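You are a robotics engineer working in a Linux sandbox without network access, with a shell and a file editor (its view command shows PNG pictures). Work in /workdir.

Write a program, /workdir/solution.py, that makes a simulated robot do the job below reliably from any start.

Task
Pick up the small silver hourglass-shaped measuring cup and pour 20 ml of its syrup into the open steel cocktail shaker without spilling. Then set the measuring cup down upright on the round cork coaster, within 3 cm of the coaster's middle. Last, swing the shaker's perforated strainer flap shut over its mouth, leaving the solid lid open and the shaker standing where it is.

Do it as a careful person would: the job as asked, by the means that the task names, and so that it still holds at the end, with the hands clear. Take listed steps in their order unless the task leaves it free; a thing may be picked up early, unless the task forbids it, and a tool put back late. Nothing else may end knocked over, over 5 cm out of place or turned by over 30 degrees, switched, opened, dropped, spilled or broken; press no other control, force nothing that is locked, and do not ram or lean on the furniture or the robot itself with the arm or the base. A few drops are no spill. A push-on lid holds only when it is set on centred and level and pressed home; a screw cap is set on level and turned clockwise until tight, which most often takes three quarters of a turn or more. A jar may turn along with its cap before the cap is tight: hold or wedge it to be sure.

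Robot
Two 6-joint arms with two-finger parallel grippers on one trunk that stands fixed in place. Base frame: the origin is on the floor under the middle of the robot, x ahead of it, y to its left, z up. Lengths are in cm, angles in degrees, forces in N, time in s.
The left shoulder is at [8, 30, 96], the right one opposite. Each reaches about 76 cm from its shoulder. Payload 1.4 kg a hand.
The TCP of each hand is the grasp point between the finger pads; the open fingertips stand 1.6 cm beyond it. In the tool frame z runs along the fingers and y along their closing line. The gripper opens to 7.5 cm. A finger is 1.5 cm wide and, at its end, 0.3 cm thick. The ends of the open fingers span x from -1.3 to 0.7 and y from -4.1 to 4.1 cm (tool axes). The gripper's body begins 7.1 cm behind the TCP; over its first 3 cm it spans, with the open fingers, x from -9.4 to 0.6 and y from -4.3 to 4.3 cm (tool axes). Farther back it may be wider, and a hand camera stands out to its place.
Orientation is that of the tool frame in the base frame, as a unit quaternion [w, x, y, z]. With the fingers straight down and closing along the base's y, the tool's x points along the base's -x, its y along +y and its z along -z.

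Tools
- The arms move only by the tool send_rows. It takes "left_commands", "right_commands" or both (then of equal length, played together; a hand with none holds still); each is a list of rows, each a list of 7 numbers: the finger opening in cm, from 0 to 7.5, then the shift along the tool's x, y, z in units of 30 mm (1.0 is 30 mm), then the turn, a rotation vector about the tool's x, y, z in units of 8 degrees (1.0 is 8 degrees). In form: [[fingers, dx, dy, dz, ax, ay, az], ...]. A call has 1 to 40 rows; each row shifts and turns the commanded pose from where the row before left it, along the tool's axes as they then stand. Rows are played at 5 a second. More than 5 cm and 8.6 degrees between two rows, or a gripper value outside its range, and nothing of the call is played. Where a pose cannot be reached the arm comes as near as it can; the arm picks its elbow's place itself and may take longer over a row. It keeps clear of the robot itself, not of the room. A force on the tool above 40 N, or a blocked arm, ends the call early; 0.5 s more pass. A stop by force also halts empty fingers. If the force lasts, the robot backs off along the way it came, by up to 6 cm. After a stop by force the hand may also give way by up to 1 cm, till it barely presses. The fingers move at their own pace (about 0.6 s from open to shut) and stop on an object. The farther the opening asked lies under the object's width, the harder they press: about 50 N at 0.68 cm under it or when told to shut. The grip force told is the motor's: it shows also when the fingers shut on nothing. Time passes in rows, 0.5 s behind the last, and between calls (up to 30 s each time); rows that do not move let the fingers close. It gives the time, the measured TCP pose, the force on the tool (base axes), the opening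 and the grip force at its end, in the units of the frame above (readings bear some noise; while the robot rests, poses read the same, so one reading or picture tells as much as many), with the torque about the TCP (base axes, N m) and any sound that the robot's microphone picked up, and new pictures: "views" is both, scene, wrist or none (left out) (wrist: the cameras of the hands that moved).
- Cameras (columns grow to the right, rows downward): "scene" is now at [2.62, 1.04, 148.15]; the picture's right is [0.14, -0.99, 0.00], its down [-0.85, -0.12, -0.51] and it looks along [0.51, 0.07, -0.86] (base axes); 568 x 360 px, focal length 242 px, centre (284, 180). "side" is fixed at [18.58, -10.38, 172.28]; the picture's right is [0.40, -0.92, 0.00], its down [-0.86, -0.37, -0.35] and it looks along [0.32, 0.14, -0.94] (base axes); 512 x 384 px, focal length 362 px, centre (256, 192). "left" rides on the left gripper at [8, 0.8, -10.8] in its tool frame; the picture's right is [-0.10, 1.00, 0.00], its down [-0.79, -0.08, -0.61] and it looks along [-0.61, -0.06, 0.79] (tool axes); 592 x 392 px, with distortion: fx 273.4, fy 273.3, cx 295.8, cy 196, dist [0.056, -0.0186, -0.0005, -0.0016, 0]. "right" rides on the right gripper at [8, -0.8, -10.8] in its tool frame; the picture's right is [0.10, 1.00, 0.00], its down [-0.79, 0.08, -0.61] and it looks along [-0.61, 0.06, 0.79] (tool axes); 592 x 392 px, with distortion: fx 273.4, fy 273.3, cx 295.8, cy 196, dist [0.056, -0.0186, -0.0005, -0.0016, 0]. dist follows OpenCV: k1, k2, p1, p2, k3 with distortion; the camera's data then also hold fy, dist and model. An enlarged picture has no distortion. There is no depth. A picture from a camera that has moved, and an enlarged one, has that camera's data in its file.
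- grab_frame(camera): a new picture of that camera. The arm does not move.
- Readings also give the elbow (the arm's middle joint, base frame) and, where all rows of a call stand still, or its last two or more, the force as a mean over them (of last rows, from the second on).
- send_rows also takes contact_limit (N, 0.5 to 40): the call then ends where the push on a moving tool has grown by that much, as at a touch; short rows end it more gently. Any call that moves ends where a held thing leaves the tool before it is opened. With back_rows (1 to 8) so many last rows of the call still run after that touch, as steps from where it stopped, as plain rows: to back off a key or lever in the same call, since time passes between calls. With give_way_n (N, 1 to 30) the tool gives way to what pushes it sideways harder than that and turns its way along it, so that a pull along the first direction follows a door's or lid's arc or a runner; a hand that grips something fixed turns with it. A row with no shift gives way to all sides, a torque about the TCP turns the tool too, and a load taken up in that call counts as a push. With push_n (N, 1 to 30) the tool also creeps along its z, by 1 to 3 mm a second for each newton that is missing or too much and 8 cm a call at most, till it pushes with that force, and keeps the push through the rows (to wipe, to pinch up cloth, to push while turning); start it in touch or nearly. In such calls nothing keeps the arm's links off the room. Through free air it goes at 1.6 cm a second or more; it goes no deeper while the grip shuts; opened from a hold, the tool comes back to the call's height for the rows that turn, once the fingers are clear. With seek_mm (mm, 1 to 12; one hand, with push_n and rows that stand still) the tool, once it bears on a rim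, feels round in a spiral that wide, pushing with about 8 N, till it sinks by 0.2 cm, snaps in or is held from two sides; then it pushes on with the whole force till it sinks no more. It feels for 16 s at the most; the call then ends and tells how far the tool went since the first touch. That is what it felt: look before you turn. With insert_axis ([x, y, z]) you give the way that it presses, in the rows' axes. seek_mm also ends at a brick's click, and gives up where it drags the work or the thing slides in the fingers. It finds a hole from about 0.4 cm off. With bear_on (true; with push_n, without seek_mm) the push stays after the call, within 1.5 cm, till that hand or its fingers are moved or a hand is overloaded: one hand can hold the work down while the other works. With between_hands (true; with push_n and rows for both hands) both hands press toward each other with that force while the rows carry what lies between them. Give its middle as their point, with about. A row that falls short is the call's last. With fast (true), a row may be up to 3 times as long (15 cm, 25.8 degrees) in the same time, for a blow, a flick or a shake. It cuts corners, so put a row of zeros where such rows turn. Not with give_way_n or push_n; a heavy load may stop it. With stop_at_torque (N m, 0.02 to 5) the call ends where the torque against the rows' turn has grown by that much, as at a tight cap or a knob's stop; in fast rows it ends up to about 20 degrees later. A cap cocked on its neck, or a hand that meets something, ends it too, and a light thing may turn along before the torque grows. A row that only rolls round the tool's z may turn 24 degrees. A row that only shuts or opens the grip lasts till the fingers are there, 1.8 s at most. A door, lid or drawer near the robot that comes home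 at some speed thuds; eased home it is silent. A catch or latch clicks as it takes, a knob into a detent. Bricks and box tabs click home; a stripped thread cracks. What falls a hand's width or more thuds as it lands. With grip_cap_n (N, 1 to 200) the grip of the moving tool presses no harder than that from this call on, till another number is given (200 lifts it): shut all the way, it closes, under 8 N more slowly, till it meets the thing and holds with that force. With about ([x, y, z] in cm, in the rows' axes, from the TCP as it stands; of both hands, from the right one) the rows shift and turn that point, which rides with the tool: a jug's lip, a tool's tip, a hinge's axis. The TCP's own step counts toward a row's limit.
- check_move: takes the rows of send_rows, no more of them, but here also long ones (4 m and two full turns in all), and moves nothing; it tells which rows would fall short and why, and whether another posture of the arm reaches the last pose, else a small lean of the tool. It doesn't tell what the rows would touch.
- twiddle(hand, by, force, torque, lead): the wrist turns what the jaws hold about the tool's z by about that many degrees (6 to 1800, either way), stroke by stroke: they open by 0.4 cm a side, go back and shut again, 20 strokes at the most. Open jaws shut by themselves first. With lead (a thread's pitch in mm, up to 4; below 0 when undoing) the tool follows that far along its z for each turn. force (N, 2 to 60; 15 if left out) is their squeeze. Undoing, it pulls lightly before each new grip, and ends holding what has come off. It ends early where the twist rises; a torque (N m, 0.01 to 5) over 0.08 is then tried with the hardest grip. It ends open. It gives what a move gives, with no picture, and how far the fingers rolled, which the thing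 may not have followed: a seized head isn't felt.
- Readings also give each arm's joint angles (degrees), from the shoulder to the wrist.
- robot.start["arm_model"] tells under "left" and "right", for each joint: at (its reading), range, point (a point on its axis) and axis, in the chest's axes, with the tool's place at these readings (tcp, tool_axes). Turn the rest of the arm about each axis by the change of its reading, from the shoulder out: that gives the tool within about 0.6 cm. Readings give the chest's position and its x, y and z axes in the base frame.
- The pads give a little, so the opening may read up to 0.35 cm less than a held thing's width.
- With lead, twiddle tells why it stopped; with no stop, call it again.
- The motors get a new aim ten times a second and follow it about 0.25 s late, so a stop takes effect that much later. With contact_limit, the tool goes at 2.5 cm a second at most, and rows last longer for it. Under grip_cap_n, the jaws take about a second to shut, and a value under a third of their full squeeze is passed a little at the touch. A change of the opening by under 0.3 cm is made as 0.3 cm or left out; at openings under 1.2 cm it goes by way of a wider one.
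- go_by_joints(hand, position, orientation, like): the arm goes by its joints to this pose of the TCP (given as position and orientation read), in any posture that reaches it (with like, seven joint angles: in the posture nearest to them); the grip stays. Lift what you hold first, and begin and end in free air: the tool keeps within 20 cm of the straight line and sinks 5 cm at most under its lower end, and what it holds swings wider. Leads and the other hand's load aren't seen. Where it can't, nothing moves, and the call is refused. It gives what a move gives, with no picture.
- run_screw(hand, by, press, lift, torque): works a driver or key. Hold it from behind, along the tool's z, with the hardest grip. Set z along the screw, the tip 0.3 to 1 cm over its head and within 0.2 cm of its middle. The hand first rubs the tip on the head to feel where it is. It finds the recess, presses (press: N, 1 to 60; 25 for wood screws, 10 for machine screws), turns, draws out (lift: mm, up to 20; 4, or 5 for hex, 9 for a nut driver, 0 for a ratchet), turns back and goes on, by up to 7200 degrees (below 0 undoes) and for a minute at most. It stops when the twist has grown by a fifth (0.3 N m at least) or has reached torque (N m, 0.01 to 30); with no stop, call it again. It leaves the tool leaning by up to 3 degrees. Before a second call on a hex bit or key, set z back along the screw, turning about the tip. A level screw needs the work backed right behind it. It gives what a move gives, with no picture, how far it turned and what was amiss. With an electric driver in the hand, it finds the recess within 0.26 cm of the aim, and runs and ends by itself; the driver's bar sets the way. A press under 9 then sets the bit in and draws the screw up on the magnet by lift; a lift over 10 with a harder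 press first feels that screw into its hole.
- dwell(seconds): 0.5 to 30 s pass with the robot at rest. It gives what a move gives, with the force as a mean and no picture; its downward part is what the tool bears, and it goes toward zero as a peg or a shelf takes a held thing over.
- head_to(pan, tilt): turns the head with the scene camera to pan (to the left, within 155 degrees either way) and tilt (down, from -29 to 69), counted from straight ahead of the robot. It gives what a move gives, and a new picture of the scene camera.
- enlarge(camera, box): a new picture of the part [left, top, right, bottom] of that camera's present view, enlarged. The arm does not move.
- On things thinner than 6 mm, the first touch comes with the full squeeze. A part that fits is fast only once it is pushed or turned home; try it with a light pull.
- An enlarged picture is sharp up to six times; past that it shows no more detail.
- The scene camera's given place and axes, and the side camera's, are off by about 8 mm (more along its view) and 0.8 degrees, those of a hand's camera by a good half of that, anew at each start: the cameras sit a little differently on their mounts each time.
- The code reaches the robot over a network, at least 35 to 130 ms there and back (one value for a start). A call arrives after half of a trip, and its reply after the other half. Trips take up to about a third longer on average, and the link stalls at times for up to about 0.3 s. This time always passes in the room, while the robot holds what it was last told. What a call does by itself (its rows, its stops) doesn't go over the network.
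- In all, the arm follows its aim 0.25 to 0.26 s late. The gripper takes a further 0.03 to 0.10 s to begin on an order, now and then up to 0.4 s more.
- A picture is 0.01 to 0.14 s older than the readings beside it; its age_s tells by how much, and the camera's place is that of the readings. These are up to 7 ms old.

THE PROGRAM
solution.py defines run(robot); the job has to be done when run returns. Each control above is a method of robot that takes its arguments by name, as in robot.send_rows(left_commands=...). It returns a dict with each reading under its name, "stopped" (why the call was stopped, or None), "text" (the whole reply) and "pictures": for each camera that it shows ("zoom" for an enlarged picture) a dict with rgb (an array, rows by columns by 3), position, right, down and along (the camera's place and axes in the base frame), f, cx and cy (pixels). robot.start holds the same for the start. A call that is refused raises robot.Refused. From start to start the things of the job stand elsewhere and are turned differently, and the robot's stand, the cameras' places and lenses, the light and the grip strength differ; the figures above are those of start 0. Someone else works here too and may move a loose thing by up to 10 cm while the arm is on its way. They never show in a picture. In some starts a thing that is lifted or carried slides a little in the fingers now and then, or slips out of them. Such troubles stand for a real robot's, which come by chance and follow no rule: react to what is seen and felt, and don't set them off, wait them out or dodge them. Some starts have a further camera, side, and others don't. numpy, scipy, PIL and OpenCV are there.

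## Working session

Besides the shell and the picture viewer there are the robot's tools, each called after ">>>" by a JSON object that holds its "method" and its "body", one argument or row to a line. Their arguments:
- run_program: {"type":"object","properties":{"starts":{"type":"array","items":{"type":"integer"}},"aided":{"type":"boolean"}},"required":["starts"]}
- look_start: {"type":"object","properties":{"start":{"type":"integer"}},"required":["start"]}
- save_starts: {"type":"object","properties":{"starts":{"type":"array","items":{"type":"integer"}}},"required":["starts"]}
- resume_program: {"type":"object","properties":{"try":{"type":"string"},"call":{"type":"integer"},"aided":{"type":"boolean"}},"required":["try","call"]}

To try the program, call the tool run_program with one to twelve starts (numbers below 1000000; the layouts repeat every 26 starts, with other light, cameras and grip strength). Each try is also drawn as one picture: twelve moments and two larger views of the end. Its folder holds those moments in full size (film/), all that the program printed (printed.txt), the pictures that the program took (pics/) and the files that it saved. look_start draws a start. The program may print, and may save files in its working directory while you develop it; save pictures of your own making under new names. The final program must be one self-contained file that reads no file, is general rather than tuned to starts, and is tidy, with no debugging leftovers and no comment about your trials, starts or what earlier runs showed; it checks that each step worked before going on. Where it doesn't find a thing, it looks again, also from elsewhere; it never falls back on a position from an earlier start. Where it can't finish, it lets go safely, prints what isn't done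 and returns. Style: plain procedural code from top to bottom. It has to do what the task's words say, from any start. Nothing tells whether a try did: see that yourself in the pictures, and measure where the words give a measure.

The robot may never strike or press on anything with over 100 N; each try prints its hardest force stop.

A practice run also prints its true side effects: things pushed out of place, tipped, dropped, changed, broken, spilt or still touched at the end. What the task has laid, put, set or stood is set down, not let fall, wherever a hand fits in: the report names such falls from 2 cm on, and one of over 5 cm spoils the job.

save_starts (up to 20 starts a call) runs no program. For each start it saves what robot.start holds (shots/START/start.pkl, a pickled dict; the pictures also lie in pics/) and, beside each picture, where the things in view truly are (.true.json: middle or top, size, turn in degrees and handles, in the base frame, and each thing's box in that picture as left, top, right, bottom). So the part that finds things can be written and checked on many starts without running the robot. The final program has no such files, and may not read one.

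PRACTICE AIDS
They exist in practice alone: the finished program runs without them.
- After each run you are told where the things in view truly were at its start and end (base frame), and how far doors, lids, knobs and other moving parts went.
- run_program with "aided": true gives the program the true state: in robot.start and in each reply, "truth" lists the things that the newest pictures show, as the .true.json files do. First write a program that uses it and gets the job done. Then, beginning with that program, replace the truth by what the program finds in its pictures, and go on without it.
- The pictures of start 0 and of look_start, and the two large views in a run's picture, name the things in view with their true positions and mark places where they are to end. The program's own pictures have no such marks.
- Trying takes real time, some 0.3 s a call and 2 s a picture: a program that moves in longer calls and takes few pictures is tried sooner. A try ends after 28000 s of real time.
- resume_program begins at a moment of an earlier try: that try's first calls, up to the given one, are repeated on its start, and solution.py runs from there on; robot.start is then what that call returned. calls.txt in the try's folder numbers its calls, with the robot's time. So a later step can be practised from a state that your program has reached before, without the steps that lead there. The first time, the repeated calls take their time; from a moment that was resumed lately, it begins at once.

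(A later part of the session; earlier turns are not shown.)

```bash
cd /workdir && cat parts/50_survey.py parts/60_plan.py
```

```text
# ---------------------------------------------------------------- looking


def ball(centre, radius):
    return centre + radius * unit(grid([-1.0, 0, 1], [-1.0, 0, 1], [-1.0, 1]))


def round_about(name, place, more=0.0):
    _, middle, radius, _ = THINGS[name]
    return ball(place + middle * UP, radius + more)


def enlarged(robot, camera, view, points):
    """An enlarged picture of the part of a camera's view that holds the points."""
    size, u = size_of(view), project(view, points)
    low, high = np.clip(u.min(0), 0, size), np.clip(u.max(0), 0, size)
    half = size / 2 * np.clip(((high - low) / size).max(), 1 / 6, 1)
    middle = np.clip((low + high) / 2, half, size - half)
    box = [int(round(v)) for v in (*(middle - half), *(middle + half))]
    return dict(robot.enlarge(camera=camera, box=box)["pictures"]["zoom"])


def turn_head(robot, direction):
    tilt = np.clip(angle_between(direction, UP) - 90, -25, 68)
    return dict(robot.head_to(pan=float(azimuth_of(direction)), tilt=float(tilt))["pictures"]["scene"])


def head_picture(robot, scene, points):
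    """An enlarged picture of the head's camera, with its offset from the hands' readings allowed for."""
    pic = enlarged(robot, "scene", scene["view"], points - scene["offset"])
    return moved_camera(pic, (scene["offset"], np.eye(3)))


def hand_picture(robot, arm, points):
    """An enlarged picture of a hand's camera, with its seat allowed for."""
    seated = compose(arm["pose"], arm["seat"])
    pic = enlarged(robot, arm["hand"], moved_camera(arm["view"], seated), points)
    return moved_camera(pic, compose(seated, inverse(arm["pose"])))


def masked(pic, pose, width, cup):
    """A picture of a hand's camera, with the pixels marked that the hand itself and its load cover."""
    mask = np.zeros(pic["rgb"].shape[:2], np.uint8)
    parts = np.split(finger_points(width), 2) + [body_points()[:42]]
    if cup is not None:
        parts += [cup_points(cup, CUP_Z[:2]), cup_points(cup, CUP_Z[2:])]
    for points in parts:
        pixels = np.clip(project(pic, placed(pose, points)), -9e3, 9e3)
        cv2.fillConvexPoly(mask, cv2.convexHull(np.int32(pixels)), 1)
    return dict(pic, mask=cv2.dilate(mask, np.ones((7, 7), np.uint8)))


def cork_patches(pic):
    """Where a coaster would lie, for each patch of cork colour; the largest first."""
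    rgb = cv2.GaussianBlur(pic["rgb"].astype(np.float32), (0, 0), 1.2) + 20
    yellow = (np.minimum(rgb[..., 0], rgb[..., 1]) - rgb[..., 2]) / rgb.sum(2)
    _, labels, stats, _ = cv2.connectedComponentsWithStats(np.uint8(yellow - np.median(yellow) > 0.052))
    places = []
    for k in np.argsort(-stats[1:, 4])[:3] + 1:
        rays = ray_of(pic, np.argwhere(labels == k)[:, ::-1])
        if len(rays) > 60:
            half_angle = 2 * np.sqrt(np.linalg.eigvalsh(np.cov(rays.T))[-1])
            places.append(pic["position"] + unit(rays.mean(0)) * COASTER_RADIUS / half_angle)
    return places


def fit_top(pic, coaster):
    """The pose of the worktop on which the coaster lies, and the quality of the fit."""
    level, guesses = coaster - COASTER_HEIGHT * UP, []
    places = grid(span(TOP_HALF[0] - 2, 1.5), span(TOP_HALF[1] - 2, 1.5), [0.0])
    for yaw in azimuth_of(coaster) + span(100, 4):
        R = turn(yaw * UP)
        P, T = outline_at(pic, top_outline, (level, R))
        scores = edge_scores(pic, P[::2], T[::2], places @ R.T, 3.5)
        guesses.append((scores.max(), (level + R @ places[scores.argmax()], R)))
    guesses.sort(key=lambda guess: -guess[0])
    return best_fit(locate(pic, top_outline, pose, 3, 5, [0.01, 0.01, 3]) for _, pose in guesses[:4])


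def find_top(robot):
    """Look round for the coaster and the worktop under it, and begin the scene with that."""
    pan, tilt = robot.start["head pan, tilt"]
    for by_pan, by_tilt in (0, 0), (30, 0), (-30, 0), (0, -20), (60, -10), (-60, -10):
        view = turn_head(robot, tool_axes(pan + by_pan, tilt + by_tilt)[:, 2])
        for place in cork_patches(view):
            top, quality = fit_top(view, place)
            if quality > 0.5:
                view = turn_head(robot, top[0] * [0.8, 0.8, 1] - view["position"])
                top, _ = locate(enlarged(robot, "scene", view, over_top(top)), top_outline, top, 2, 3, [0.01, 0.01, 3])
                offset = (TOP_HEIGHT - top[0][2]) * UP
                return {"view": view, "offset": offset, "top": shifted(top, offset), "opening": FLAP_OPEN}
    raise Trouble("the worktop with the coaster is nowhere to be seen")


def over_top(top):
    return placed(top, grid([-TOP_HALF[0], TOP_HALF[0]], [-TOP_HALF[1], TOP_HALF[1]], [0, 24]))


def likely_places(pic, scene, name):
    """Where on the worktop a thing may stand, the likeliest first. A known one has not gone far."""
    outline, top = tin_outline if name == "shaker" else outline_of(scene, name), scene["top"]
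    shifts = grid(span(4.6, 0.45), span(4.6, 0.45), [0.0]) @ top[1].T
    tiles = placed(top, grid(np.arange(-22.5, 23, 9), np.arange(-18, 19, 9), [THINGS[name][0]]))
    scores = np.hstack([edge_scores(pic, *outline_at(pic, outline, (tile, np.eye(3))), shifts, 1.5) for tile in tiles])
    places = (tiles[:, None] + shifts).reshape(-1, 3)
    if name in scene:
        scores[np.linalg.norm(places - scene[name][0], axis=1) > 15] = -np.inf
    return places[best_few(scores, places, 3, 2 if name in scene else 4)]


def fit_thing(pic, scene, name, place):
    """The pose of an upright thing near a place on the worktop, and the quality of the fit."""
    outline = outline_of(scene, name)
    if name == "shaker":
        shifts, guesses = grid(span(1.8, 0.2), span(1.8, 0.2), [0.0]), []
        for R in (turn(azimuth * UP) for azimuth in range(0, 360, 12)):
            scores = edge_scores(pic, *outline_at(pic, outline, (place, R)), shifts, 2.0)
            guesses.append((scores.max(), (place + shifts[scores.argmax()], R)))
        guesses.sort(key=lambda guess: -guess[0])
        pose, quality = best_fit(refine(pic, outline, pose, [0.01, 0.01, 8]) for _, pose in guesses[:3])
    else:
        pose, quality = locate(pic, outline, (place, np.eye(3)), 1.5, 2.5, [0.01] * 3)
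    height = place[2]
    if name == "cup" and "coaster" in scene and np.linalg.norm(place - scene["coaster"][0]) < COASTER_RADIUS:
        height += COASTER_HEIGHT
    ray = outline_at(pic, outline, pose)[0].mean(0) - pic["position"]
    return shifted(pose, ray * (height - pose[0][2]) / ray[2]), quality


def survey(take, scene, names):
    """Search the worktop for things, in pictures got by take(points). Those that don't show keep their last place.

    Gives for each thing that shows how far it is from there.
    """
    wide, found = take(over_top(scene["top"])), {}
    for name in names:
        for place in likely_places(wide, scene, name):
            pose, quality = fit_thing(take(round_about(name, place)), scene, name, place)
            LOG("survey", name, pose[0], quality)
            if quality > THINGS[name][3]:
                found[name] = np.linalg.norm(pose[0] - scene[name][0]) if name in scene else 0.0
                scene[name] = pose
                break
    return found


def look_over(robot, scene, names):
    return survey(lambda points: head_picture(robot, scene, points), scene, names)


def sight(robot, arm, scene, name, reach):
    """Fit a thing in the hand's camera and bring the scene into line with it. False if it doesn't show there."""
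    pic = masked(hand_picture(robot, arm, round_about(name, scene[name][0], reach - 1.5)), arm["pose"], arm["width"], arm["cup"])
    LOG("prior", scene[name], reach, scene["opening"], arm["pose"])
    leans = [a * pic["along"] for a in ((0, -3, 3) if reach > 2 else (0,))]
    slack = [min(reach, 3)] * 2 + [3 if name == "shaker" else 0.01]
    pose, quality = locate(pic, outline_of(scene, name), scene[name], reach, reach, slack, leans)
    by = pose[0] - scene[name][0]
    LOG("sight", name, by, quality, pic, outline_of(scene, name), pose)
    if quality < 0.75 * THINGS[name][3] or np.linalg.norm(by) > 1.5 * reach:
        return False
    scene.update({key: shifted(scene[key], by) for key in ("top", *THINGS) if key in scene})
    scene[name], scene["offset"] = pose, scene["offset"] + by
    return True


def check_grip(robot, arm):
    """Make sure that the cup is between the fingers, and find how it sits there."""
    if not HELD_WIDTH - 0.8 < arm["width"] < HELD_WIDTH + 0.4:
        raise Trouble("the cup isn't held by its rim")
    cup = compose(arm["pose"], arm["cup"])
    pic = masked(hand_picture(robot, arm, ball(placed(cup, 4.4 * UP), 5.5)), arm["pose"], arm["width"], None)
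    LOG("prior", cup, arm["pose"], arm["width"])
    fit, quality = refine(pic, cup_outline, cup, [4, 4, 4])
    if quality < 0.55:
        swings = [a * arm["pose"][1][:, 1] for a in span(16, 8)]
        fit, quality = best_fit([(fit, quality), locate(pic, cup_outline, cup, 1.8, 3.0, [6, 6, 6], swings)])
    LOG("grip", compose(inverse(arm["pose"]), fit), quality, pic, cup_outline, fit)
    if quality < 0.35:
        raise Trouble("the cup doesn't show between the fingers")
    arm["cup"] = compose(inverse(arm["pose"]), fit)


# ---------------------------------------------------------------- planning


def wanted_grip():
    """The tool's pose in the cup's frame: the fingertips take the rim, and the camera hangs clear of the top."""
    return GRIP_POINT, tool_axes(0, GRIP_PITCH)


def grip_of(cup):
    """The tool's pose in the cup's frame, from the cup's pose in the tool frame."""
    grip = inverse(cup)
    return compose((np.zeros(3), turn(-azimuth_of(grip[1][:, 2]) * UP)), grip)


def beside(foot, grip, yaw, back=0.0, up=0.0):
    """The tool's pose at a standing cup, drawn back and raised."""
    return compose(foot, compose((np.zeros(3), turn(yaw * UP)), shifted(grip, [-back, 0, up])))


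def plan_stand(hand, scene, foot, grip):
    """The merit and the yaw of the best way to take or leave the cup at a place."""
    yaws = span(130, 5)
    poses = [beside(foot, grip, yaw, *offset) for yaw in yaws for offset in ((0, 0), (4.5, 1.5), (9, 5), (0, 5))]
    rating = merit(hand, poses, scene, hand_points(7.5), (1.2, 5.0), ("cup", "top")).reshape(len(yaws), -1).min(1)
    k = (rating + 0.1 * np.convolve(rating, np.ones(7) / 7, "same")).argmax()
    return rating[k], yaws[k]


def pouring(shaker, grip, yaw, side, tilt, height):
    """The tool's pose with the cup tipped toward one side of the hand, its lip at a height over the shaker's mouth."""
    way = yaw + side
    R = turn(tilt * heading(way + 90)) @ turn(yaw * UP)
    lip = height * UP - 0.7 * heading(way) - np.interp(tilt, POUR_TILTS[:2], [2.0, 0.0]) * heading(yaw)
    foot = lip - R @ (CUP_R[-1] * heading(side) + CUP_HEIGHT * UP)
    return compose((shaker[0], leaning_to(shaker[1][:, 2])), compose((foot, R), grip))


def plan_pour(hand, scene, grip):
    """The merit of the best way to pour, low and forward past the fingertips, as (yaw, side, heights at POUR_TILTS)."""
    facing = azimuth_of(scene["shaker"][0] - [6, 30 * SIDE[hand], 0])
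    options = grid(facing + span(60, 10), [-120, -105, -90, -75, -60, -45, 45, 60, 75, 90, 105, 120])
    heights = np.arange(4.0, 16.1, 1.0)
    poses = [pouring(scene["shaker"], grip, *option, tilt, 0) for tilt in POUR_TILTS for option in options]
    poses = [shifted(pose, height * UP) for height in heights for pose in poses]
    rating = merit(hand, poses, scene, hand_points(HELD_WIDTH, inverse(grip)), (1.0, 3.0), ("cup",))
    rating = rating.reshape(len(heights), len(POUR_TILTS), len(options))
    rating[:, 1:] = np.minimum(rating[:, 1:], np.pad(rating, ((0, 1), (0, 0), (0, 0)), "edge")[1:, :-1])
    cost = np.exp(-5 * np.maximum(rating, -3)) + 0.012 * heights[:, None, None] * np.sign(POUR_TILTS - 1)[:, None]
    for t in range(len(POUR_TILTS) - 2, -1, -1):
        cost[:, t] += minimum_filter(cost[:, t + 1], (3, 1), mode="nearest")
    h, k = np.unravel_index((cost[:, 0] + 0.008 * np.abs(options[:, 1])).argmin(), cost[:, 0].shape)
    steps = [h]
    for t in range(1, len(POUR_TILTS)):
        steps.append(min(np.clip(steps[-1] + np.array([0, -1, 1]), 0, len(heights) - 1), key=lambda h: cost[h, t, k]))
    return min(rating[h, t, k] for t, h in enumerate(steps)), (*options[k], heights[steps])


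def plan_view(arm, scene, target, pitches, near):
    """A pose close to another from which the hand's camera sees the target points well."""
    view = moved_camera(arm["view"], arm["seat"])
    view = masked(view, ORIGIN, arm["width"], arm["cup"])
    held = 0 if arm["cup"] is None else GRIP_PITCH - angle_between(grip_of(arm["cup"])[1][:, 2], UP) + 90
    rays = ray_of(view, grid([0.22, 0.5, 0.78], [0.17, 0.3, 0.45]) * size_of(view))
    spots = np.vstack([view["position"] + distance * rays for distance in (17, 21, 26, 32)])
    axes = [tool_axes(yaw, pitch - held) for yaw in azimuth_of(near[1][:, 2]) + span(60, 15) for pitch in pitches]
    poses = [(target.mean(0) - R @ spot, R) for R in axes for spot in spots]
    seen = np.array([placed(inverse(pose), target) for pose in poses])
    shown = in_view(view, seen, 25).mean(1)
    away = [np.linalg.norm(p - near[0]) + np.linalg.norm(turn_between(R, near[1])) / 4 for p, R in poses]
    rating = merit(arm["hand"], poses, scene, hand_points(arm["width"], arm["cup"]), (2.0, 6.0))
    k = (np.minimum(rating, 0.5 + 0.3 * rating) + 2 * np.minimum(rating, 0) + 1.5 * shown - 0.012 * np.array(away)).argmax()
    if rating[k] < 0:
        raise Trouble("the hand finds no place to look from")
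    return poses[k]


def plan_show(arm, scene, eye):
    """A pose at which the head's camera looks into the upright cup, past the hand and the arm."""
    hand, grip, points = arm["hand"], grip_of(arm["cup"]), hand_points(arm["width"], arm["cup"])
    options = grid([26, 29, 32, 35], SIDE[hand] * np.array([-8, -3, 2, 7]), [86, 90, 94], span(120, 15))
    poses = [beside((option[:3], np.eye(3)), grip, option[3]) for option in options]
    mouths = options[:, :3] + CUP_HEIGHT * UP
    rays = unit(eye - mouths)
    body = np.array([placed(pose, body_points()) for pose in poses])
    off_line = np.linalg.norm(np.cross(body - mouths[:, None], rays[:, None]), axis=-1).min(1)
    rating = np.minimum(merit(hand, poses, scene, points, (2.0, 6.0)), (off_line - 2.5) / 3)
    k = (np.minimum(rating, 0.6) - np.degrees(np.arccos(rays[:, 2])) / 25).argmax()
    if rating[k] < 0:
        raise Trouble("the cup can't be held under the head's camera")
    return poses[k]


def plan_rest(scene, hands):
    """A free place on the worktop where these hands can leave and take the cup."""
    spots = [compose(scene["top"], (spot, np.eye(3)))[0] for spot in grid(span(20, 5), span(15, 5), [0.0])]
    spots = [(spot, np.eye(3)) for spot in spots if outside_things(spot + 3 * UP, scene, ("top",)) > 6
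             and np.linalg.norm(spot - scene["coaster"][0]) > COASTER_RADIUS + 4]
    return max(spots, key=lambda spot: min(plan_stand(hand, scene, spot, wanted_grip())[0] for hand in hands))


def plan_clearing(hand, scene, pose):
    """A pose in free air, from which the shut fingers come straight to a pose near the shaker."""
    back = -pose[1][:, 2]
    ways = unit(grid([0, 0.5, 1], [0, 1], [-1, 0, 1])[3:] @ np.array([UP, back, unit(np.cross(UP, back))]))
    poses = [shifted(pose, way * distance) for way in ways for distance in (1.5, 3, 4.5, 6)]
    cost = np.exp(-5 * np.maximum(merit(hand, poses, scene, hand_points(0), (0.3, 3.5)), -3))
    return poses[4 * cost.reshape(-1, 4).sum(1).argmin() + 3]


def plan_route(arm, scene, goal):
    """The merit and the waypoints of a clear way from where the hand is to a goal."""
    start, hand = arm["pose"], arm["hand"]
    shoulder = np.array([6, 30 * SIDE[hand], 0])

    def aside(pose, height, back):
        return shifted(pose, max(height - pose[0][2], 0) * UP - back * heading(azimuth_of(pose[0] - shoulder)))

    routes = [[goal]]
    for height, first, second in grid([0, 88, 94, 100, 106], [0, 7, 14], [0, 7, 14]):
        routes.append([aside(start, height, first), aside(goal, height, second), goal])
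    halfway = start[1] @ turn(turn_between(start[1], goal[1]) / 2)
    for hub in grid([34, 42], SIDE[hand] * np.array([2, 14, 26]), [96, 103, 110]):
        routes.append([aside(start, start[0][2] + 4, 0), (hub, halfway), aside(goal, goal[0][2] + 4, 0), goal])
    paths = [sum((between(a, b, 2.0, 9.0) for a, b in zip([start] + route, route)), []) for route in routes]
    rating = merit(hand, [start] + sum(paths, []), scene, hand_points(arm["width"], arm["cup"]), (1.2, 5.5))
    parts = np.split(rating[1:] - min(rating[0], rating[-1], 0), np.cumsum([len(path) for path in paths])[:-1])
    k = np.argmax([3 * part.min() - 0.1 * (1 - part).sum() - 0.02 * len(part) for part in parts])
    return parts[k].min(), routes[k]


def pushing(shaker, R, spots, opening):
    """For shut fingers with axes R: the TCP places at which they touch the strainer from outside, at spots on it."""
    hinge, up, normal, axis = flap_frame(0, opening)
    origin, F = compose(shaker, (hinge, np.stack([up, axis, normal], 1)))
    tip = np.array([0.2, 0, 1.5])
    fingers = (finger_points(0, 0.4)[np.abs(finger_points(0, 0.4)[:, 2]) < 3.4] - tip) @ R.transpose(0, 2, 1) @ F
    u, s, w = np.moveaxis(fingers[:, None] + spots[:, None], -1, 0)
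    on_tab = (np.abs(u - 8.2) < 1.3) & (np.abs(s) < 0.9)
    lift = np.where(on_tab, 0.25 - w, np.where(np.hypot(u - HINGE_RADIUS, s) < 3.2, -w, -9)).max(-1)
    return (origin + (spots + lift[..., None] * UP) @ F.T - (R @ tip)[:, None]).reshape(-1, 3), F[:, 2]


def push_costs(hand, scene, R, opening):
    """For each of the axes at each of the PUSH_SPOTS: the places and costs of touching the strainer, and of standing off it."""
    axes, now = np.repeat(R, len(PUSH_SPOTS), 0), dict(scene, opening=opening)
    touching, normal = pushing(scene["shaker"], R, PUSH_SPOTS * [1, 1, 0], opening)
    hooking = axes[:, :, 2] @ normal
    slant = np.minimum((0.9 - hooking) / 0.7, (opening / 40 - 0.1 - hooking) / 0.5)
    places = touching, touching + 1.7 * unit(normal - np.maximum(hooking, 0)[:, None] * axes[:, :, 2])
    usable, costs = slant > -0.1, []
    for p in places:
        poses, rating = list(zip(p[usable], axes[usable])), np.full(len(p), -3.0)
        if poses:
            rating[usable] = np.minimum(merit(hand, poses, now, body_points(), (0.3, 2.8)),
                                        merit(hand, poses, now, finger_points(0), (0.3, 2.8), ("strainer", "tin")))
        usable = rating > -0.3
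        costs.append(np.exp(-5 * np.clip(rating, -3, np.maximum(slant, -3))) + np.tile(PUSH_SPOTS[:, 2], len(R)))
    return places, costs


def plan_push(hand, scene):
    """The cost and the poses of the best stroke toward shutting the strainer; the first and last stand off it.

    The hand may turn a little from stop to stop. The stroke ends early where starting afresh is easier than going on.
    """
    facing = azimuth_of(scene["shaker"][0] - [6, 30 * SIDE[hand], 0])
    ranges = facing + span(60, 10), [7, 11, 16, 22, 29, 37, 46, 56, 67], span(75, 25)
    R = np.array([tool_axes(*angles) for angles in grid(*ranges)])
    shape = (*map(len, ranges), len(PUSH_SPOTS))
    stops = [push_costs(hand, scene, R, angle) for angle in np.linspace(scene["opening"], 0, int(scene["opening"] / 11) + 2)]
    touch, off = np.moveaxis(np.reshape([costs for _, costs in stops], (len(stops), 2, *shape)), 1, 0)
    changes = grid([-1, 0, 1], [-1, 0, 1], [-1, 0, 1], [0])
    effort = 0.05 * np.abs(changes).sum(1)
    going_on, ending = [np.full(shape, np.inf)], [touch[-1] + off[-1]]
    for k in range(len(stops) - 2, -1, -1):
        rest = np.minimum(going_on[0], ending[0])
        going_on.insert(0, touch[k] + grey_erosion(rest, structure=-effort.reshape(3, 3, 3, 1), mode="nearest"))
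        ending.insert(0, touch[k] + off[k] + 1.0 + (off[k] + going_on[0]).min())
    total = off[0] + going_on[0]
    states = [np.unravel_index(total.argmin(), shape)]
    for k in range(1, len(stops)):
        nearby = np.clip(states[-1] + changes, 0, np.array(shape) - 1)
        states.append(tuple(nearby[(np.minimum(going_on[k], ending[k])[tuple(nearby.T)] + effort).argmin()]))
        if ending[k][states[-1]] < going_on[k][states[-1]]:
            break
    picks = [np.ravel_multi_index(state, shape) for state in states]
    visits = [(0, 1)] + [(k, 0) for k in range(len(picks))] + [(len(picks) - 1, 1)]
    poses = [(stops[k][0][standing_off][picks[k]], R[picks[k] // len(PUSH_SPOTS)]) for k, standing_off in visits]
    global DBG; DBG=(np.array([-np.log(1e-9+stops[k][1][o][picks[k]]-PUSH_SPOTS[states[k][3],2])/5 for k,o in visits]),[''.join('%x'%x for x in s) for s in states])
    return total.min(), poses, scene["opening"] * (1 - (len(picks) - 1) / (len(stops) - 1))
```

```bash
cd /workdir && cat parts/70_job.py; cat log.py dbg.py ecommon.py
```

```text
# ---------------------------------------------------------------- the steps of the job


def travel(robot, arm, scene, goal):
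    rating, route = plan_route(arm, scene, goal)
    LOG("route", rating, len(route), goal)
    if rating < -0.1:
        raise Trouble(f"the {arm['hand']} hand has no clear way")
    arm["lead"], arm["way_back"] = ORIGIN, []
    move(robot, arm, route, step=3.0 if arm["cup"] is None else 2.0)


def park(robot, arm, scene):
    if np.linalg.norm(arm["pose"][0] - parked(arm["hand"])[0]) > 3:
        travel(robot, arm, scene, parked(arm["hand"]))


def standing(scene):
    return [name for name in THINGS if name in scene]


def find_things(robot, arms, scene, needed):
    """Find the things with the head's camera and, where that fails, from each hand."""
    missing = set(needed) - set(look_over(robot, scene, dict.fromkeys([*standing(scene), *needed, "glass"])))
    for arm in arms.values():
        if missing:
            lookout = parked(arm["hand"])[0] + 14 * UP
            toward = scene["top"][0] - lookout
            move(robot, arm, [(lookout, parked(arm["hand"])[1]), (lookout, tool_axes(azimuth_of(toward), 75))])
            for name in missing:
                scene.pop(name, None)
            missing -= set(survey(lambda points: hand_picture(robot, arm, points), scene, missing))
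            move(robot, arm, [(lookout, parked(arm["hand"])[1]), parked(arm["hand"])])
    if missing:
        raise Trouble(f"can't find the {' or the '.join(missing)}")


def undisturbed(robot, scene, names):
    """Check that nobody has moved the things. Gives the names of those that the head's camera sees."""
    found = look_over(robot, scene, names)
    for name, distance in found.items():
        if distance > 2.0:
            raise Trouble(f"the {name} has been moved")
    return found


def confirm(robot, arm, scene, name):
    """On arriving before a thing: see that all stands as planned, and take its exact place from the hand."""
    undisturbed(robot, scene, standing(scene))
    if not sight(robot, arm, scene, name, 4.0):
        raise Trouble(f"the hand's camera doesn't find the {name}")


def choose_hand(scene, poured):
    """The hand that is best for all that is left to do with the cup, or else for the next step."""
    grip, ratings = wanted_grip(), {}
    for hand in SIDE:
        steps = [plan_stand(hand, scene, scene["cup"], grip)[0], plan_stand(hand, scene, scene["coaster"], grip)[0]]
        if not poured:
            steps.insert(1, plan_pour(hand, scene, grip)[0])
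        ratings[hand] = max(min(steps), 0) + min(*steps[:2], 0.02) + 0.01 * sum(np.maximum(steps, 0))
        LOG("hand", hand, np.array(steps))
    return max(ratings, key=ratings.get)


def pick_up(robot, arm, scene):
    grip = wanted_grip()
    rating, yaw = plan_stand(arm["hand"], scene, scene["cup"], grip)
    if rating < -0.1:
        raise Trouble("the cup is out of reach")
    set_fingers(robot, arm, 7.5)
    travel(robot, arm, scene, beside(scene["cup"], grip, yaw, 9, 5))
    confirm(robot, arm, scene, "cup")
    arm["way_back"] = [beside(scene["cup"], grip, yaw, 4.5, 1.5), beside(scene["cup"], grip, yaw, 9, 5)]
    for back, up, within in (4.5, 1.5, 0.4), (0, 0.2, 0.25):
        go_to(robot, arm, beside(scene["cup"], grip, yaw, back, up), within=within, angle=1.5)
        if not sight(robot, arm, scene, "cup", 1.5):
            raise Trouble("the cup has gone from before the fingers")
    go_to(robot, arm, beside(scene["cup"], grip, yaw), within=0.2, angle=1.5)
    set_fingers(robot, arm, 0.0, 8, grip_cap_n=GRIP_FORCE)
    arm["cup"] = compose(inverse(arm["pose"]), scene["cup"])
    check_grip(robot, arm)
    arm["way_back"] = []
    move(robot, arm, [beside(scene.pop("cup"), grip, yaw, 0, 5)], step=0.8)
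    check_grip(robot, arm)


def volume_at(level):
    return float(np.interp(level, LEVELS, VOLUMES))


def tilt_leaving(volume):
    return float(np.interp(volume, KEPT[::-1], KEPT_TILTS[::-1]))


def cup_content(robot, scene, cup, slack):
    """The syrup in the cup, in ml, as the head's camera sees it; None if its edge doesn't show."""
    volumes = []
    for _ in range(3):
        pic = head_picture(robot, scene, round_about("cup", cup[0]))
        cup, quality = locate(pic, cup_outline, cup, slack, slack, [slack, slack, 0.01])
        level, strength = syrup_level(pic, cup)
        LOG("level", level, strength, quality, pic, cup_outline, cup)
        if quality > 0.4 and strength > 0.2:
            volumes.append(volume_at(level))
    return float(np.median(volumes)) if volumes else None


def tipped(arm, scene, plan, tilt):
    yaw, side, heights = plan
    return pouring(scene["shaker"], grip_of(arm["cup"]), yaw, side, tilt, np.interp(tilt, POUR_TILTS, heights))


def pour(robot, arm, scene, tilt):
    """Tip the cup over the shaker's mouth up to a tilt, as the hand's camera measures it against the shaker."""
    plan = plan_pour(arm["hand"], scene, grip_of(arm["cup"]))[1]
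    target = placed(scene["shaker"], shaker_outline(np.array([0, 0, 50.0]))[0][::6])
    travel(robot, arm, scene, plan_view(arm, scene, target, [GRIP_PITCH], tipped(arm, scene, plan, 0)))
    check_grip(robot, arm)
    confirm(robot, arm, scene, "shaker")
    rating, plan = plan_pour(arm["hand"], scene, grip_of(arm["cup"]))
    LOG("pour", rating, np.hstack(plan))
    if rating < -0.15:
        raise Trouble("the shaker is out of reach")
    travel(robot, arm, scene, tipped(arm, scene, plan, 0))
    check_grip(robot, arm)
    now = 0
    for stop, angle in (POUR_TILTS[1], 4.0), (40, 1.5), (tilt - 8, 1.5), (tilt - 1.5, 1.2):
        arm["way_back"] = [tipped(arm, scene, plan, t) for t in np.linspace(now, 0, 6)]
        move(robot, arm, [tipped(arm, scene, plan, t) for t in np.linspace(now, stop, 5)[1:]], 0.8, angle)
        now = stop
        seen_from_above = stop == POUR_TILTS[1] and undisturbed(robot, scene, ["shaker"])
        check_grip(robot, arm)
        if not (sight(robot, arm, scene, "shaker", 2.0) or seen_from_above or stop > POUR_TILTS[1]):
            raise Trouble("the shaker doesn't show under the cup")
        go_to(robot, arm, tipped(arm, scene, plan, now), within=0.5, angle=1.5)
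        LOG("tilt", now, angle_between(compose(arm["pose"], arm["cup"])[1][:, 2], scene["shaker"][1][:, 2]))
    go_to(robot, arm, tipped(arm, scene, plan, tilt), within=0.6, angle=0.7)
    play(robot, arm, [arm["aim"]] * 20)
    check_grip(robot, arm)
    LOG("tilt", tilt, angle_between(compose(arm["pose"], arm["cup"])[1][:, 2], scene["shaker"][1][:, 2]))
    move(robot, arm, [tipped(arm, scene, plan, t) for t in np.linspace(tilt, 0, 8)[1:]], 1.2, 4.0)
    arm["way_back"] = []


def show_cup(robot, arm, scene):
    travel(robot, arm, scene, plan_show(arm, scene, scene["view"]["position"]))
    check_grip(robot, arm)


def standing_grip(arm):
    """The grip on the cup; if the cup has swung in the fingers, one that keeps the hand's camera off the top."""
    grip = grip_of(arm["cup"])
    short = max(GRIP_PITCH - 3 - (angle_between(grip[1][:, 2], UP) - 90), 0)
    return compose((np.zeros(3), turn(short * LEFT)), grip)


def set_down(robot, arm, scene, foot):
    rating, yaw = plan_stand(arm["hand"], scene, foot, standing_grip(arm))
    if rating < -0.15:
        raise Trouble("the place for the cup is out of reach")
    travel(robot, arm, scene, beside(foot, standing_grip(arm), yaw, 0, 5))
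    check_grip(robot, arm)
    undisturbed(robot, scene, ["coaster"])
    grip = standing_grip(arm)
    arm["way_back"] = [beside(foot, grip, yaw, 0, 5)]
    go_to(robot, arm, beside(foot, grip, yaw, 0, 1.8), within=0.4)
    press_down(robot, arm, beside(foot, grip, yaw)[0][2])
    scene["cup"] = compose(arm["pose"], arm["cup"])[0], foot[1]
    arm["cup"], arm["way_back"] = None, []
    set_fingers(robot, arm, 7.5)
    move(robot, arm, [beside(scene["cup"], grip, yaw, *offset) for offset in ((4.5, 1.5), (9, 5))], step=1.2)


def put_on_coaster(robot, arm, scene):
    grip = standing_grip(arm)
    near = beside(scene["coaster"], grip, plan_stand(arm["hand"], scene, scene["coaster"], grip)[1], 5, 5)
    target = placed(scene["coaster"], coaster_outline(None)[0][::4])
    travel(robot, arm, scene, plan_view(arm, scene, target, GRIP_PITCH + np.array([10, 20]), near))
    check_grip(robot, arm)
    confirm(robot, arm, scene, "coaster")
    set_down(robot, arm, scene, scene["coaster"])


def read_opening(robot, scene):
    """Measure the strainer's angle with the head's camera."""
    pic = head_picture(robot, scene, ball(scene["shaker"][0] + 2 * UP, 10))
    shaker, _ = locate(pic, outline_of(scene, "shaker"), scene["shaker"], 1.0, 1.0, [1, 1, 2])
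    angle, score = strainer_angle(pic, shaker)
    LOG("opening", angle, score, pic, lambda eye: shaker_outline(eye, angle), shaker)
    scene["opening"] = angle


def push_strainer(robot, arms, scene):
    """One stroke of the shut fingers that swings the strainer toward the mouth."""
    plans = {hand: plan_push(hand, scene) for hand in SIDE}
    hand = min(plans, key=lambda hand: plans[hand][0])
    arm = arms[hand]
    set_fingers(robot, arm, 0.0, 6)
    target = placed(scene["shaker"], shaker_outline(np.array([0, 0, 50.0]), scene["opening"])[0][::6])
    pitch = angle_between(plans[hand][1][0][1][:, 2], UP) - 90
    travel(robot, arm, scene, plan_view(arm, scene, target, pitch + np.array([0, 10, 20]), plans[hand][1][0]))
    confirm(robot, arm, scene, "shaker")
    cost, poses, end = plan_push(hand, scene)
    LOG("push", hand, cost, end, *DBG)
    if cost > 25:
        raise Trouble("the strainer is out of reach")
    poses = [plan_clearing(hand, scene, poses[0]), *poses, plan_clearing(hand, dict(scene, opening=end), poses[-1])]
    stroke = [compose(inverse(scene["shaker"]), pose) for pose in poses]
    travel(robot, arm, scene, poses[0])
    trim(robot, arm, poses[0], 0.4)
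    seen_from_above = "shaker" in look_over(robot, dict(scene), ["shaker"])
    if not (sight(robot, arm, scene, "shaker", 1.5) or seen_from_above):
        raise Trouble("the shaker has gone from before the fingers")
    poses = [compose(scene["shaker"], pose) for pose in stroke]
    for k, pose in enumerate(poses[1:-2], 1):
        arm["way_back"] = poses[:k][::-1]
        go_to(robot, arm, pose, 0.8, within=0.35, angle=2.0)
    if end == 0:
        press_down(robot, arm, poses[-3][0][2])
    scene["opening"], arm["way_back"] = end, []
    move(robot, arm, poses[-2:], step=0.8)
    park(robot, arm, scene)


def recover(robot, arms, scene):
    """After a trouble: back out of any tight place, let go of what isn't held well, and clear the view."""
    for arm in arms.values():
        if arm["cup"] is not None:
            try:
                check_grip(robot, arm)
            except Trouble:
                arm["cup"] = None
                set_fingers(robot, arm, 7.5)
        way_back, arm["way_back"] = arm["way_back"], []
        if way_back:
            move(robot, arm, way_back, 1.2, 4.0)
        if arm["cup"] is None:
            park(robot, arm, scene)
        else:
            show_cup(robot, arm, scene)


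def holder(arms):
    return next((arm for arm in arms.values() if arm["cup"] is not None), None)


def take_cup(robot, arms, scene, poured):
    """Have the cup in a hand that reaches where it is to go next. It changes hands by way of the worktop."""
    def rating(hand):
        return plan_stand(hand, scene, scene["coaster"], wanted_grip())[0] if poured else plan_pour(hand, scene, wanted_grip())[0]

    arm = holder(arms)
    if arm and rating(arm["hand"]) < min(rating(OTHER[arm["hand"]]), 0):
        set_down(robot, arm, scene, plan_rest(scene, SIDE))
        park(robot, arm, scene)
        find_things(robot, arms, scene, ["cup"])
    if not holder(arms):
        pick_up(robot, arms[choose_hand(scene, poured)], scene)
    return holder(arms)


def pour_dose(robot, arms, scene, job):
    if "keep" not in job:
        content = cup_content(robot, scene, scene["cup"], 0.5)
        if content is None:
            raise Trouble("the syrup's level doesn't show")
        job["keep"] = job["aim"] = content - DOSE
    arm = take_cup(robot, arms, scene, False)
    pour(robot, arm, scene, tilt_leaving(job["aim"]))
    show_cup(robot, arm, scene)
    left = cup_content(robot, scene, compose(arm["pose"], arm["cup"]), 3.0)
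    LOG("left", left, job["keep"])
    if left is not None and left > job["keep"] + 2.0:
        job["aim"] -= 0.7 * (left - job["keep"])
        raise Trouble(f"{left - job['keep']:.1f} ml are still to be poured")


def leave_cup(robot, arms, scene, job):
    if holder(arms) or off_centre(scene) > 2.0:
        arm = take_cup(robot, arms, scene, True)
        put_on_coaster(robot, arm, scene)
        park(robot, arm, scene)
        find_things(robot, arms, scene, ["coaster", "cup"])
    if off_centre(scene) > 2.0:
        raise Trouble("the cup stands off the coaster's middle")


def off_centre(scene):
    return np.linalg.norm((scene["cup"][0] - scene["coaster"][0])[:2])


def shut_strainer(robot, arms, scene, job):
    read_opening(robot, scene)
    for _ in range(3):
        if scene["opening"] > 3:
            push_strainer(robot, arms, scene)
            read_opening(robot, scene)
    if scene["opening"] > 3:
        raise Trouble("the strainer still stands open")


def run(robot):
    arms = {hand: new_arm(robot, hand) for hand in SIDE}
    steps = [(pour_dose, "pouring 20 ml"), (leave_cup, "setting the cup on the coaster"), (shut_strainer, "shutting the strainer")]
    scene, job = None, {}
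    for attempt in range(8):
        try:
            if scene is None:
                for hand, arm in arms.items():
                    move(robot, arm, [parked(hand)], step=3.0)
                scene = find_top(robot)
            elif "shaker" in scene:
                recover(robot, arms, scene)
            if holder(arms):
                look_over(robot, scene, standing(scene))
            else:
                find_things(robot, arms, scene, ["shaker", "coaster", "cup"])
            while steps:
                steps[0][0](robot, arms, scene, job)
                steps.pop(0)
            print("Done.")
            return
        except (Trouble, robot.Refused) as trouble:
            print(f"Trouble: {trouble}")
    print("Not done:", ", ".join(text for _, text in steps))
import time as _time
_LOG={'n':0,'t':0,'truth':{},'f':None}
def LOG(kind,*a):
    if _LOG['f'] is None: _LOG['f']=open('log.txt','w'); np.set_printoptions(precision=2,suppress=True,linewidth=200)
    a=list(a)
    if kind=='prior': _LOG['prior']=a; return
    if kind=='rows':
        hand,n,r=a; _LOG['t']=r['time']; _LOG['reply']=r
        extra=[l for l in r['text'].split('\n') if 'reach' in l or 'heard' in l]
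        a=[hand[0],n,np.array(r[hand+'_position']),'F',np.array(r[hand+'_contact_force']),'w',r[hand+'_gripper_width'],'q',np.array(r[hand+'_joint angles']).round(),r['stopped'] or '',*extra]
    elif len(a)>=3 and isinstance(a[-3],dict):
        pic,outline,pose=a[-3:]; _LOG['n']+=1; a=a[:-3]+['lean',np.degrees(pose[1][:2,2]),'#%d'%_LOG['n']]
        im=draw(pic,[(outline_at(pic,outline,pose)[0],(0,255,0))])
        if 'mask' in pic: im[pic['mask']>0,2]=np.minimum(im[pic['mask']>0,2].astype(int)+50,255)
        cv2.imwrite(f"fit{_LOG['n']:02d}_{kind}.jpg",im)
        import pickle,gzip; pickle.dump(({k:v for k,v in pic.items() if isinstance(k,str) and k!='gradient'},pose,_LOG.get('prior'),dict(_LOG['truth']),_LOG.get('reply',{}).get('time')),gzip.open(f"{kind}{_LOG['n']:02d}.pkl.gz",'wb',1))
    f=lambda x: f'{x:.2f}' if isinstance(x,(float,np.floating)) else (f'{x[0]} z{x[1][:,2]}' if isinstance(x,tuple) and len(x)==2 and np.shape(x[1])==(3,3) else str(x))
    print(f"{_LOG['t']:.0f}",kind,*map(f,a),file=_LOG['f'],flush=True)
_run=run
def run(robot):
    enlarge=robot.enlarge
    def spy(**k):
        r=enlarge(**k)
        for t in r.get('truth',[]): _LOG['truth'][t['name']]=t
        j=truth(r,'jigger')
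        if j and k['camera']!='scene': LOG('   true cup',j['centre'],j['tilt'])
        return r
    try: robot.enlarge=spy
    except Exception as e: print('no spy',e)
    t=_time.time(); _run(robot); print('real',round(_time.time()-t),'s')
def truth(r,name):
    for t in r.get('truth',[]):
        if t['name']==name: return t
def true_shaker(r):
    t=truth(r,'left cocktail shaker'); return np.array(t['centre'])*[1,1,0]-1.55*heading(t['yaw']+90)+87.8*UP,t['yaw']+40
def draw(pic,sets,scale=1,gamma=.7):
    im=cv2.resize((255*(pic['rgb'][:,:,::-1]/255.)**gamma).astype(np.uint8),None,fx=scale,fy=scale,interpolation=cv2.INTER_CUBIC)
    for P,c in sets:
        for u in (project(pic,P)+.5)*scale-.5:
            if abs(u).max()<1e4: cv2.circle(im,(int(u[0]*16),int(u[1]*16)),12,c,-1,cv2.LINE_AA,4)
    return im
def load(f):
    import json
    d={k:(np.array(v) if isinstance(v,list) else v) for k,v in json.load(open(f[:-4]+'.json')).items()}
    d['rgb']=cv2.imread(f)[:,:,::-1].copy(); return d
def show(pic,outline,pose,name,n=[0]):
    n[0]+=1; cv2.imwrite(f'fit{n[0]:02d}_{name}.png',draw(pic,[(outline_at(pic,outline,pose)[0],(0,255,0))]))

def begin(robot):
    arms = {hand: new_arm(robot, hand) for hand in SIDE}
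    for hand, arm in arms.items(): move(robot, arm, [parked(hand)], step=3.0)
    scene = find_top(robot)
    find_things(robot, arms, scene, ["shaker", "coaster", "cup"])
    return arms,scene
def plan_dump(arm,scene,top=112):
    grip=grip_of(arm['cup']); best=(-9,)
    for x,y,z,yaw,side in grid([34,40,46],SIDE[arm['hand']]*np.array([-4,4,12]),[98,104],SIDE[arm['hand']]*np.array([-70,-50,-30,-10]),[-90,90]):
        lip=np.array([x,y,z])
        if min(np.linalg.norm((lip-scene[k][0])[:2]) for k in ('shaker','glass') if k in scene)<11: continue
        f=lambda t,lip=lip,yaw=yaw,side=side: pouring((lip,np.eye(3)),grip,yaw,side,t,0)
        r=merit(arm['hand'],[f(t) for t in np.linspace(0,top,7)],scene,hand_points(4.2,arm['cup']),(1.5,5)).min()-.002*x
        if r>best[0]: best=(r,f)
    LOG('dump plan',best[0]); return best[1]
def dump(robot,arm,scene,top=112):
    f=plan_dump(arm,scene,top)
    travel(robot,arm,scene,f(0))
    move(robot,arm,[f(t) for t in np.linspace(0,top,12)[1:]],1.2,3.0,rest=20)
    check_grip(robot,arm)
    move(robot,arm,[f(t) for t in np.linspace(top,0,12)[1:]],1.2,6.0)
def level_pics(robot,arm,scene):
    cup_content(robot, scene, compose(arm["pose"], arm["cup"]), 3.0)
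def begin_truth(robot):
    import pickle
    arms = {hand: new_arm(robot, hand) for hand in SIDE}
    j=np.array(truth(robot.start,'jigger')['centre'])
    scene=min(pickle.load(open('/workdir/scenes.pkl','rb')),key=lambda s:np.linalg.norm((s['cup'][0]-j)[:2]))
    for hand, arm in arms.items(): move(robot, arm, [parked(hand)], step=3.0)
    scene['view']=turn_head(robot, scene['top'][0] * [0.8, 0.8, 1] - [2.5,0,148])
    return arms,scene
def state(robot,arm,tag):
    r=robot.grab_frame(camera=arm['hand']); j=truth(r,'jigger'); q=arm['pose']
    print(tag,'w',arm['width'],j and (((np.array(j['centre'])-q[0])@q[1]).round(2),j['centre'],j['tilt']))

def quiet(run):
    def safe(robot):
        try: run(robot)
        except Trouble as t: print('TROUBLE',t)
    return safe
def fit_cup(robot,arm,cup,reach=1.2):
    pic = masked(hand_picture(robot, arm, ball(placed(cup, 4.4 * UP), 5.5+reach/2)), arm["pose"], arm["width"], None)
    LOG('prior',cup,arm['pose'],arm['width'])
    fit,q=locate(pic, cup_outline, cup, reach, reach+1, [5, 5, 5],[a * pic['right'] for a in (-5,0,5)],9)
    fit,q=best_fit([refine(pic,cup_outline,fit,[5,5,5],(3,2,2,2)),refine(pic,cup_outline,cup,[5,5,5])])
    LOG('grip',compose(inverse(arm["pose"]), fit),q,pic,cup_outline,fit)
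    return (fit[0],leaning_to(fit[1][:,2])),q
```

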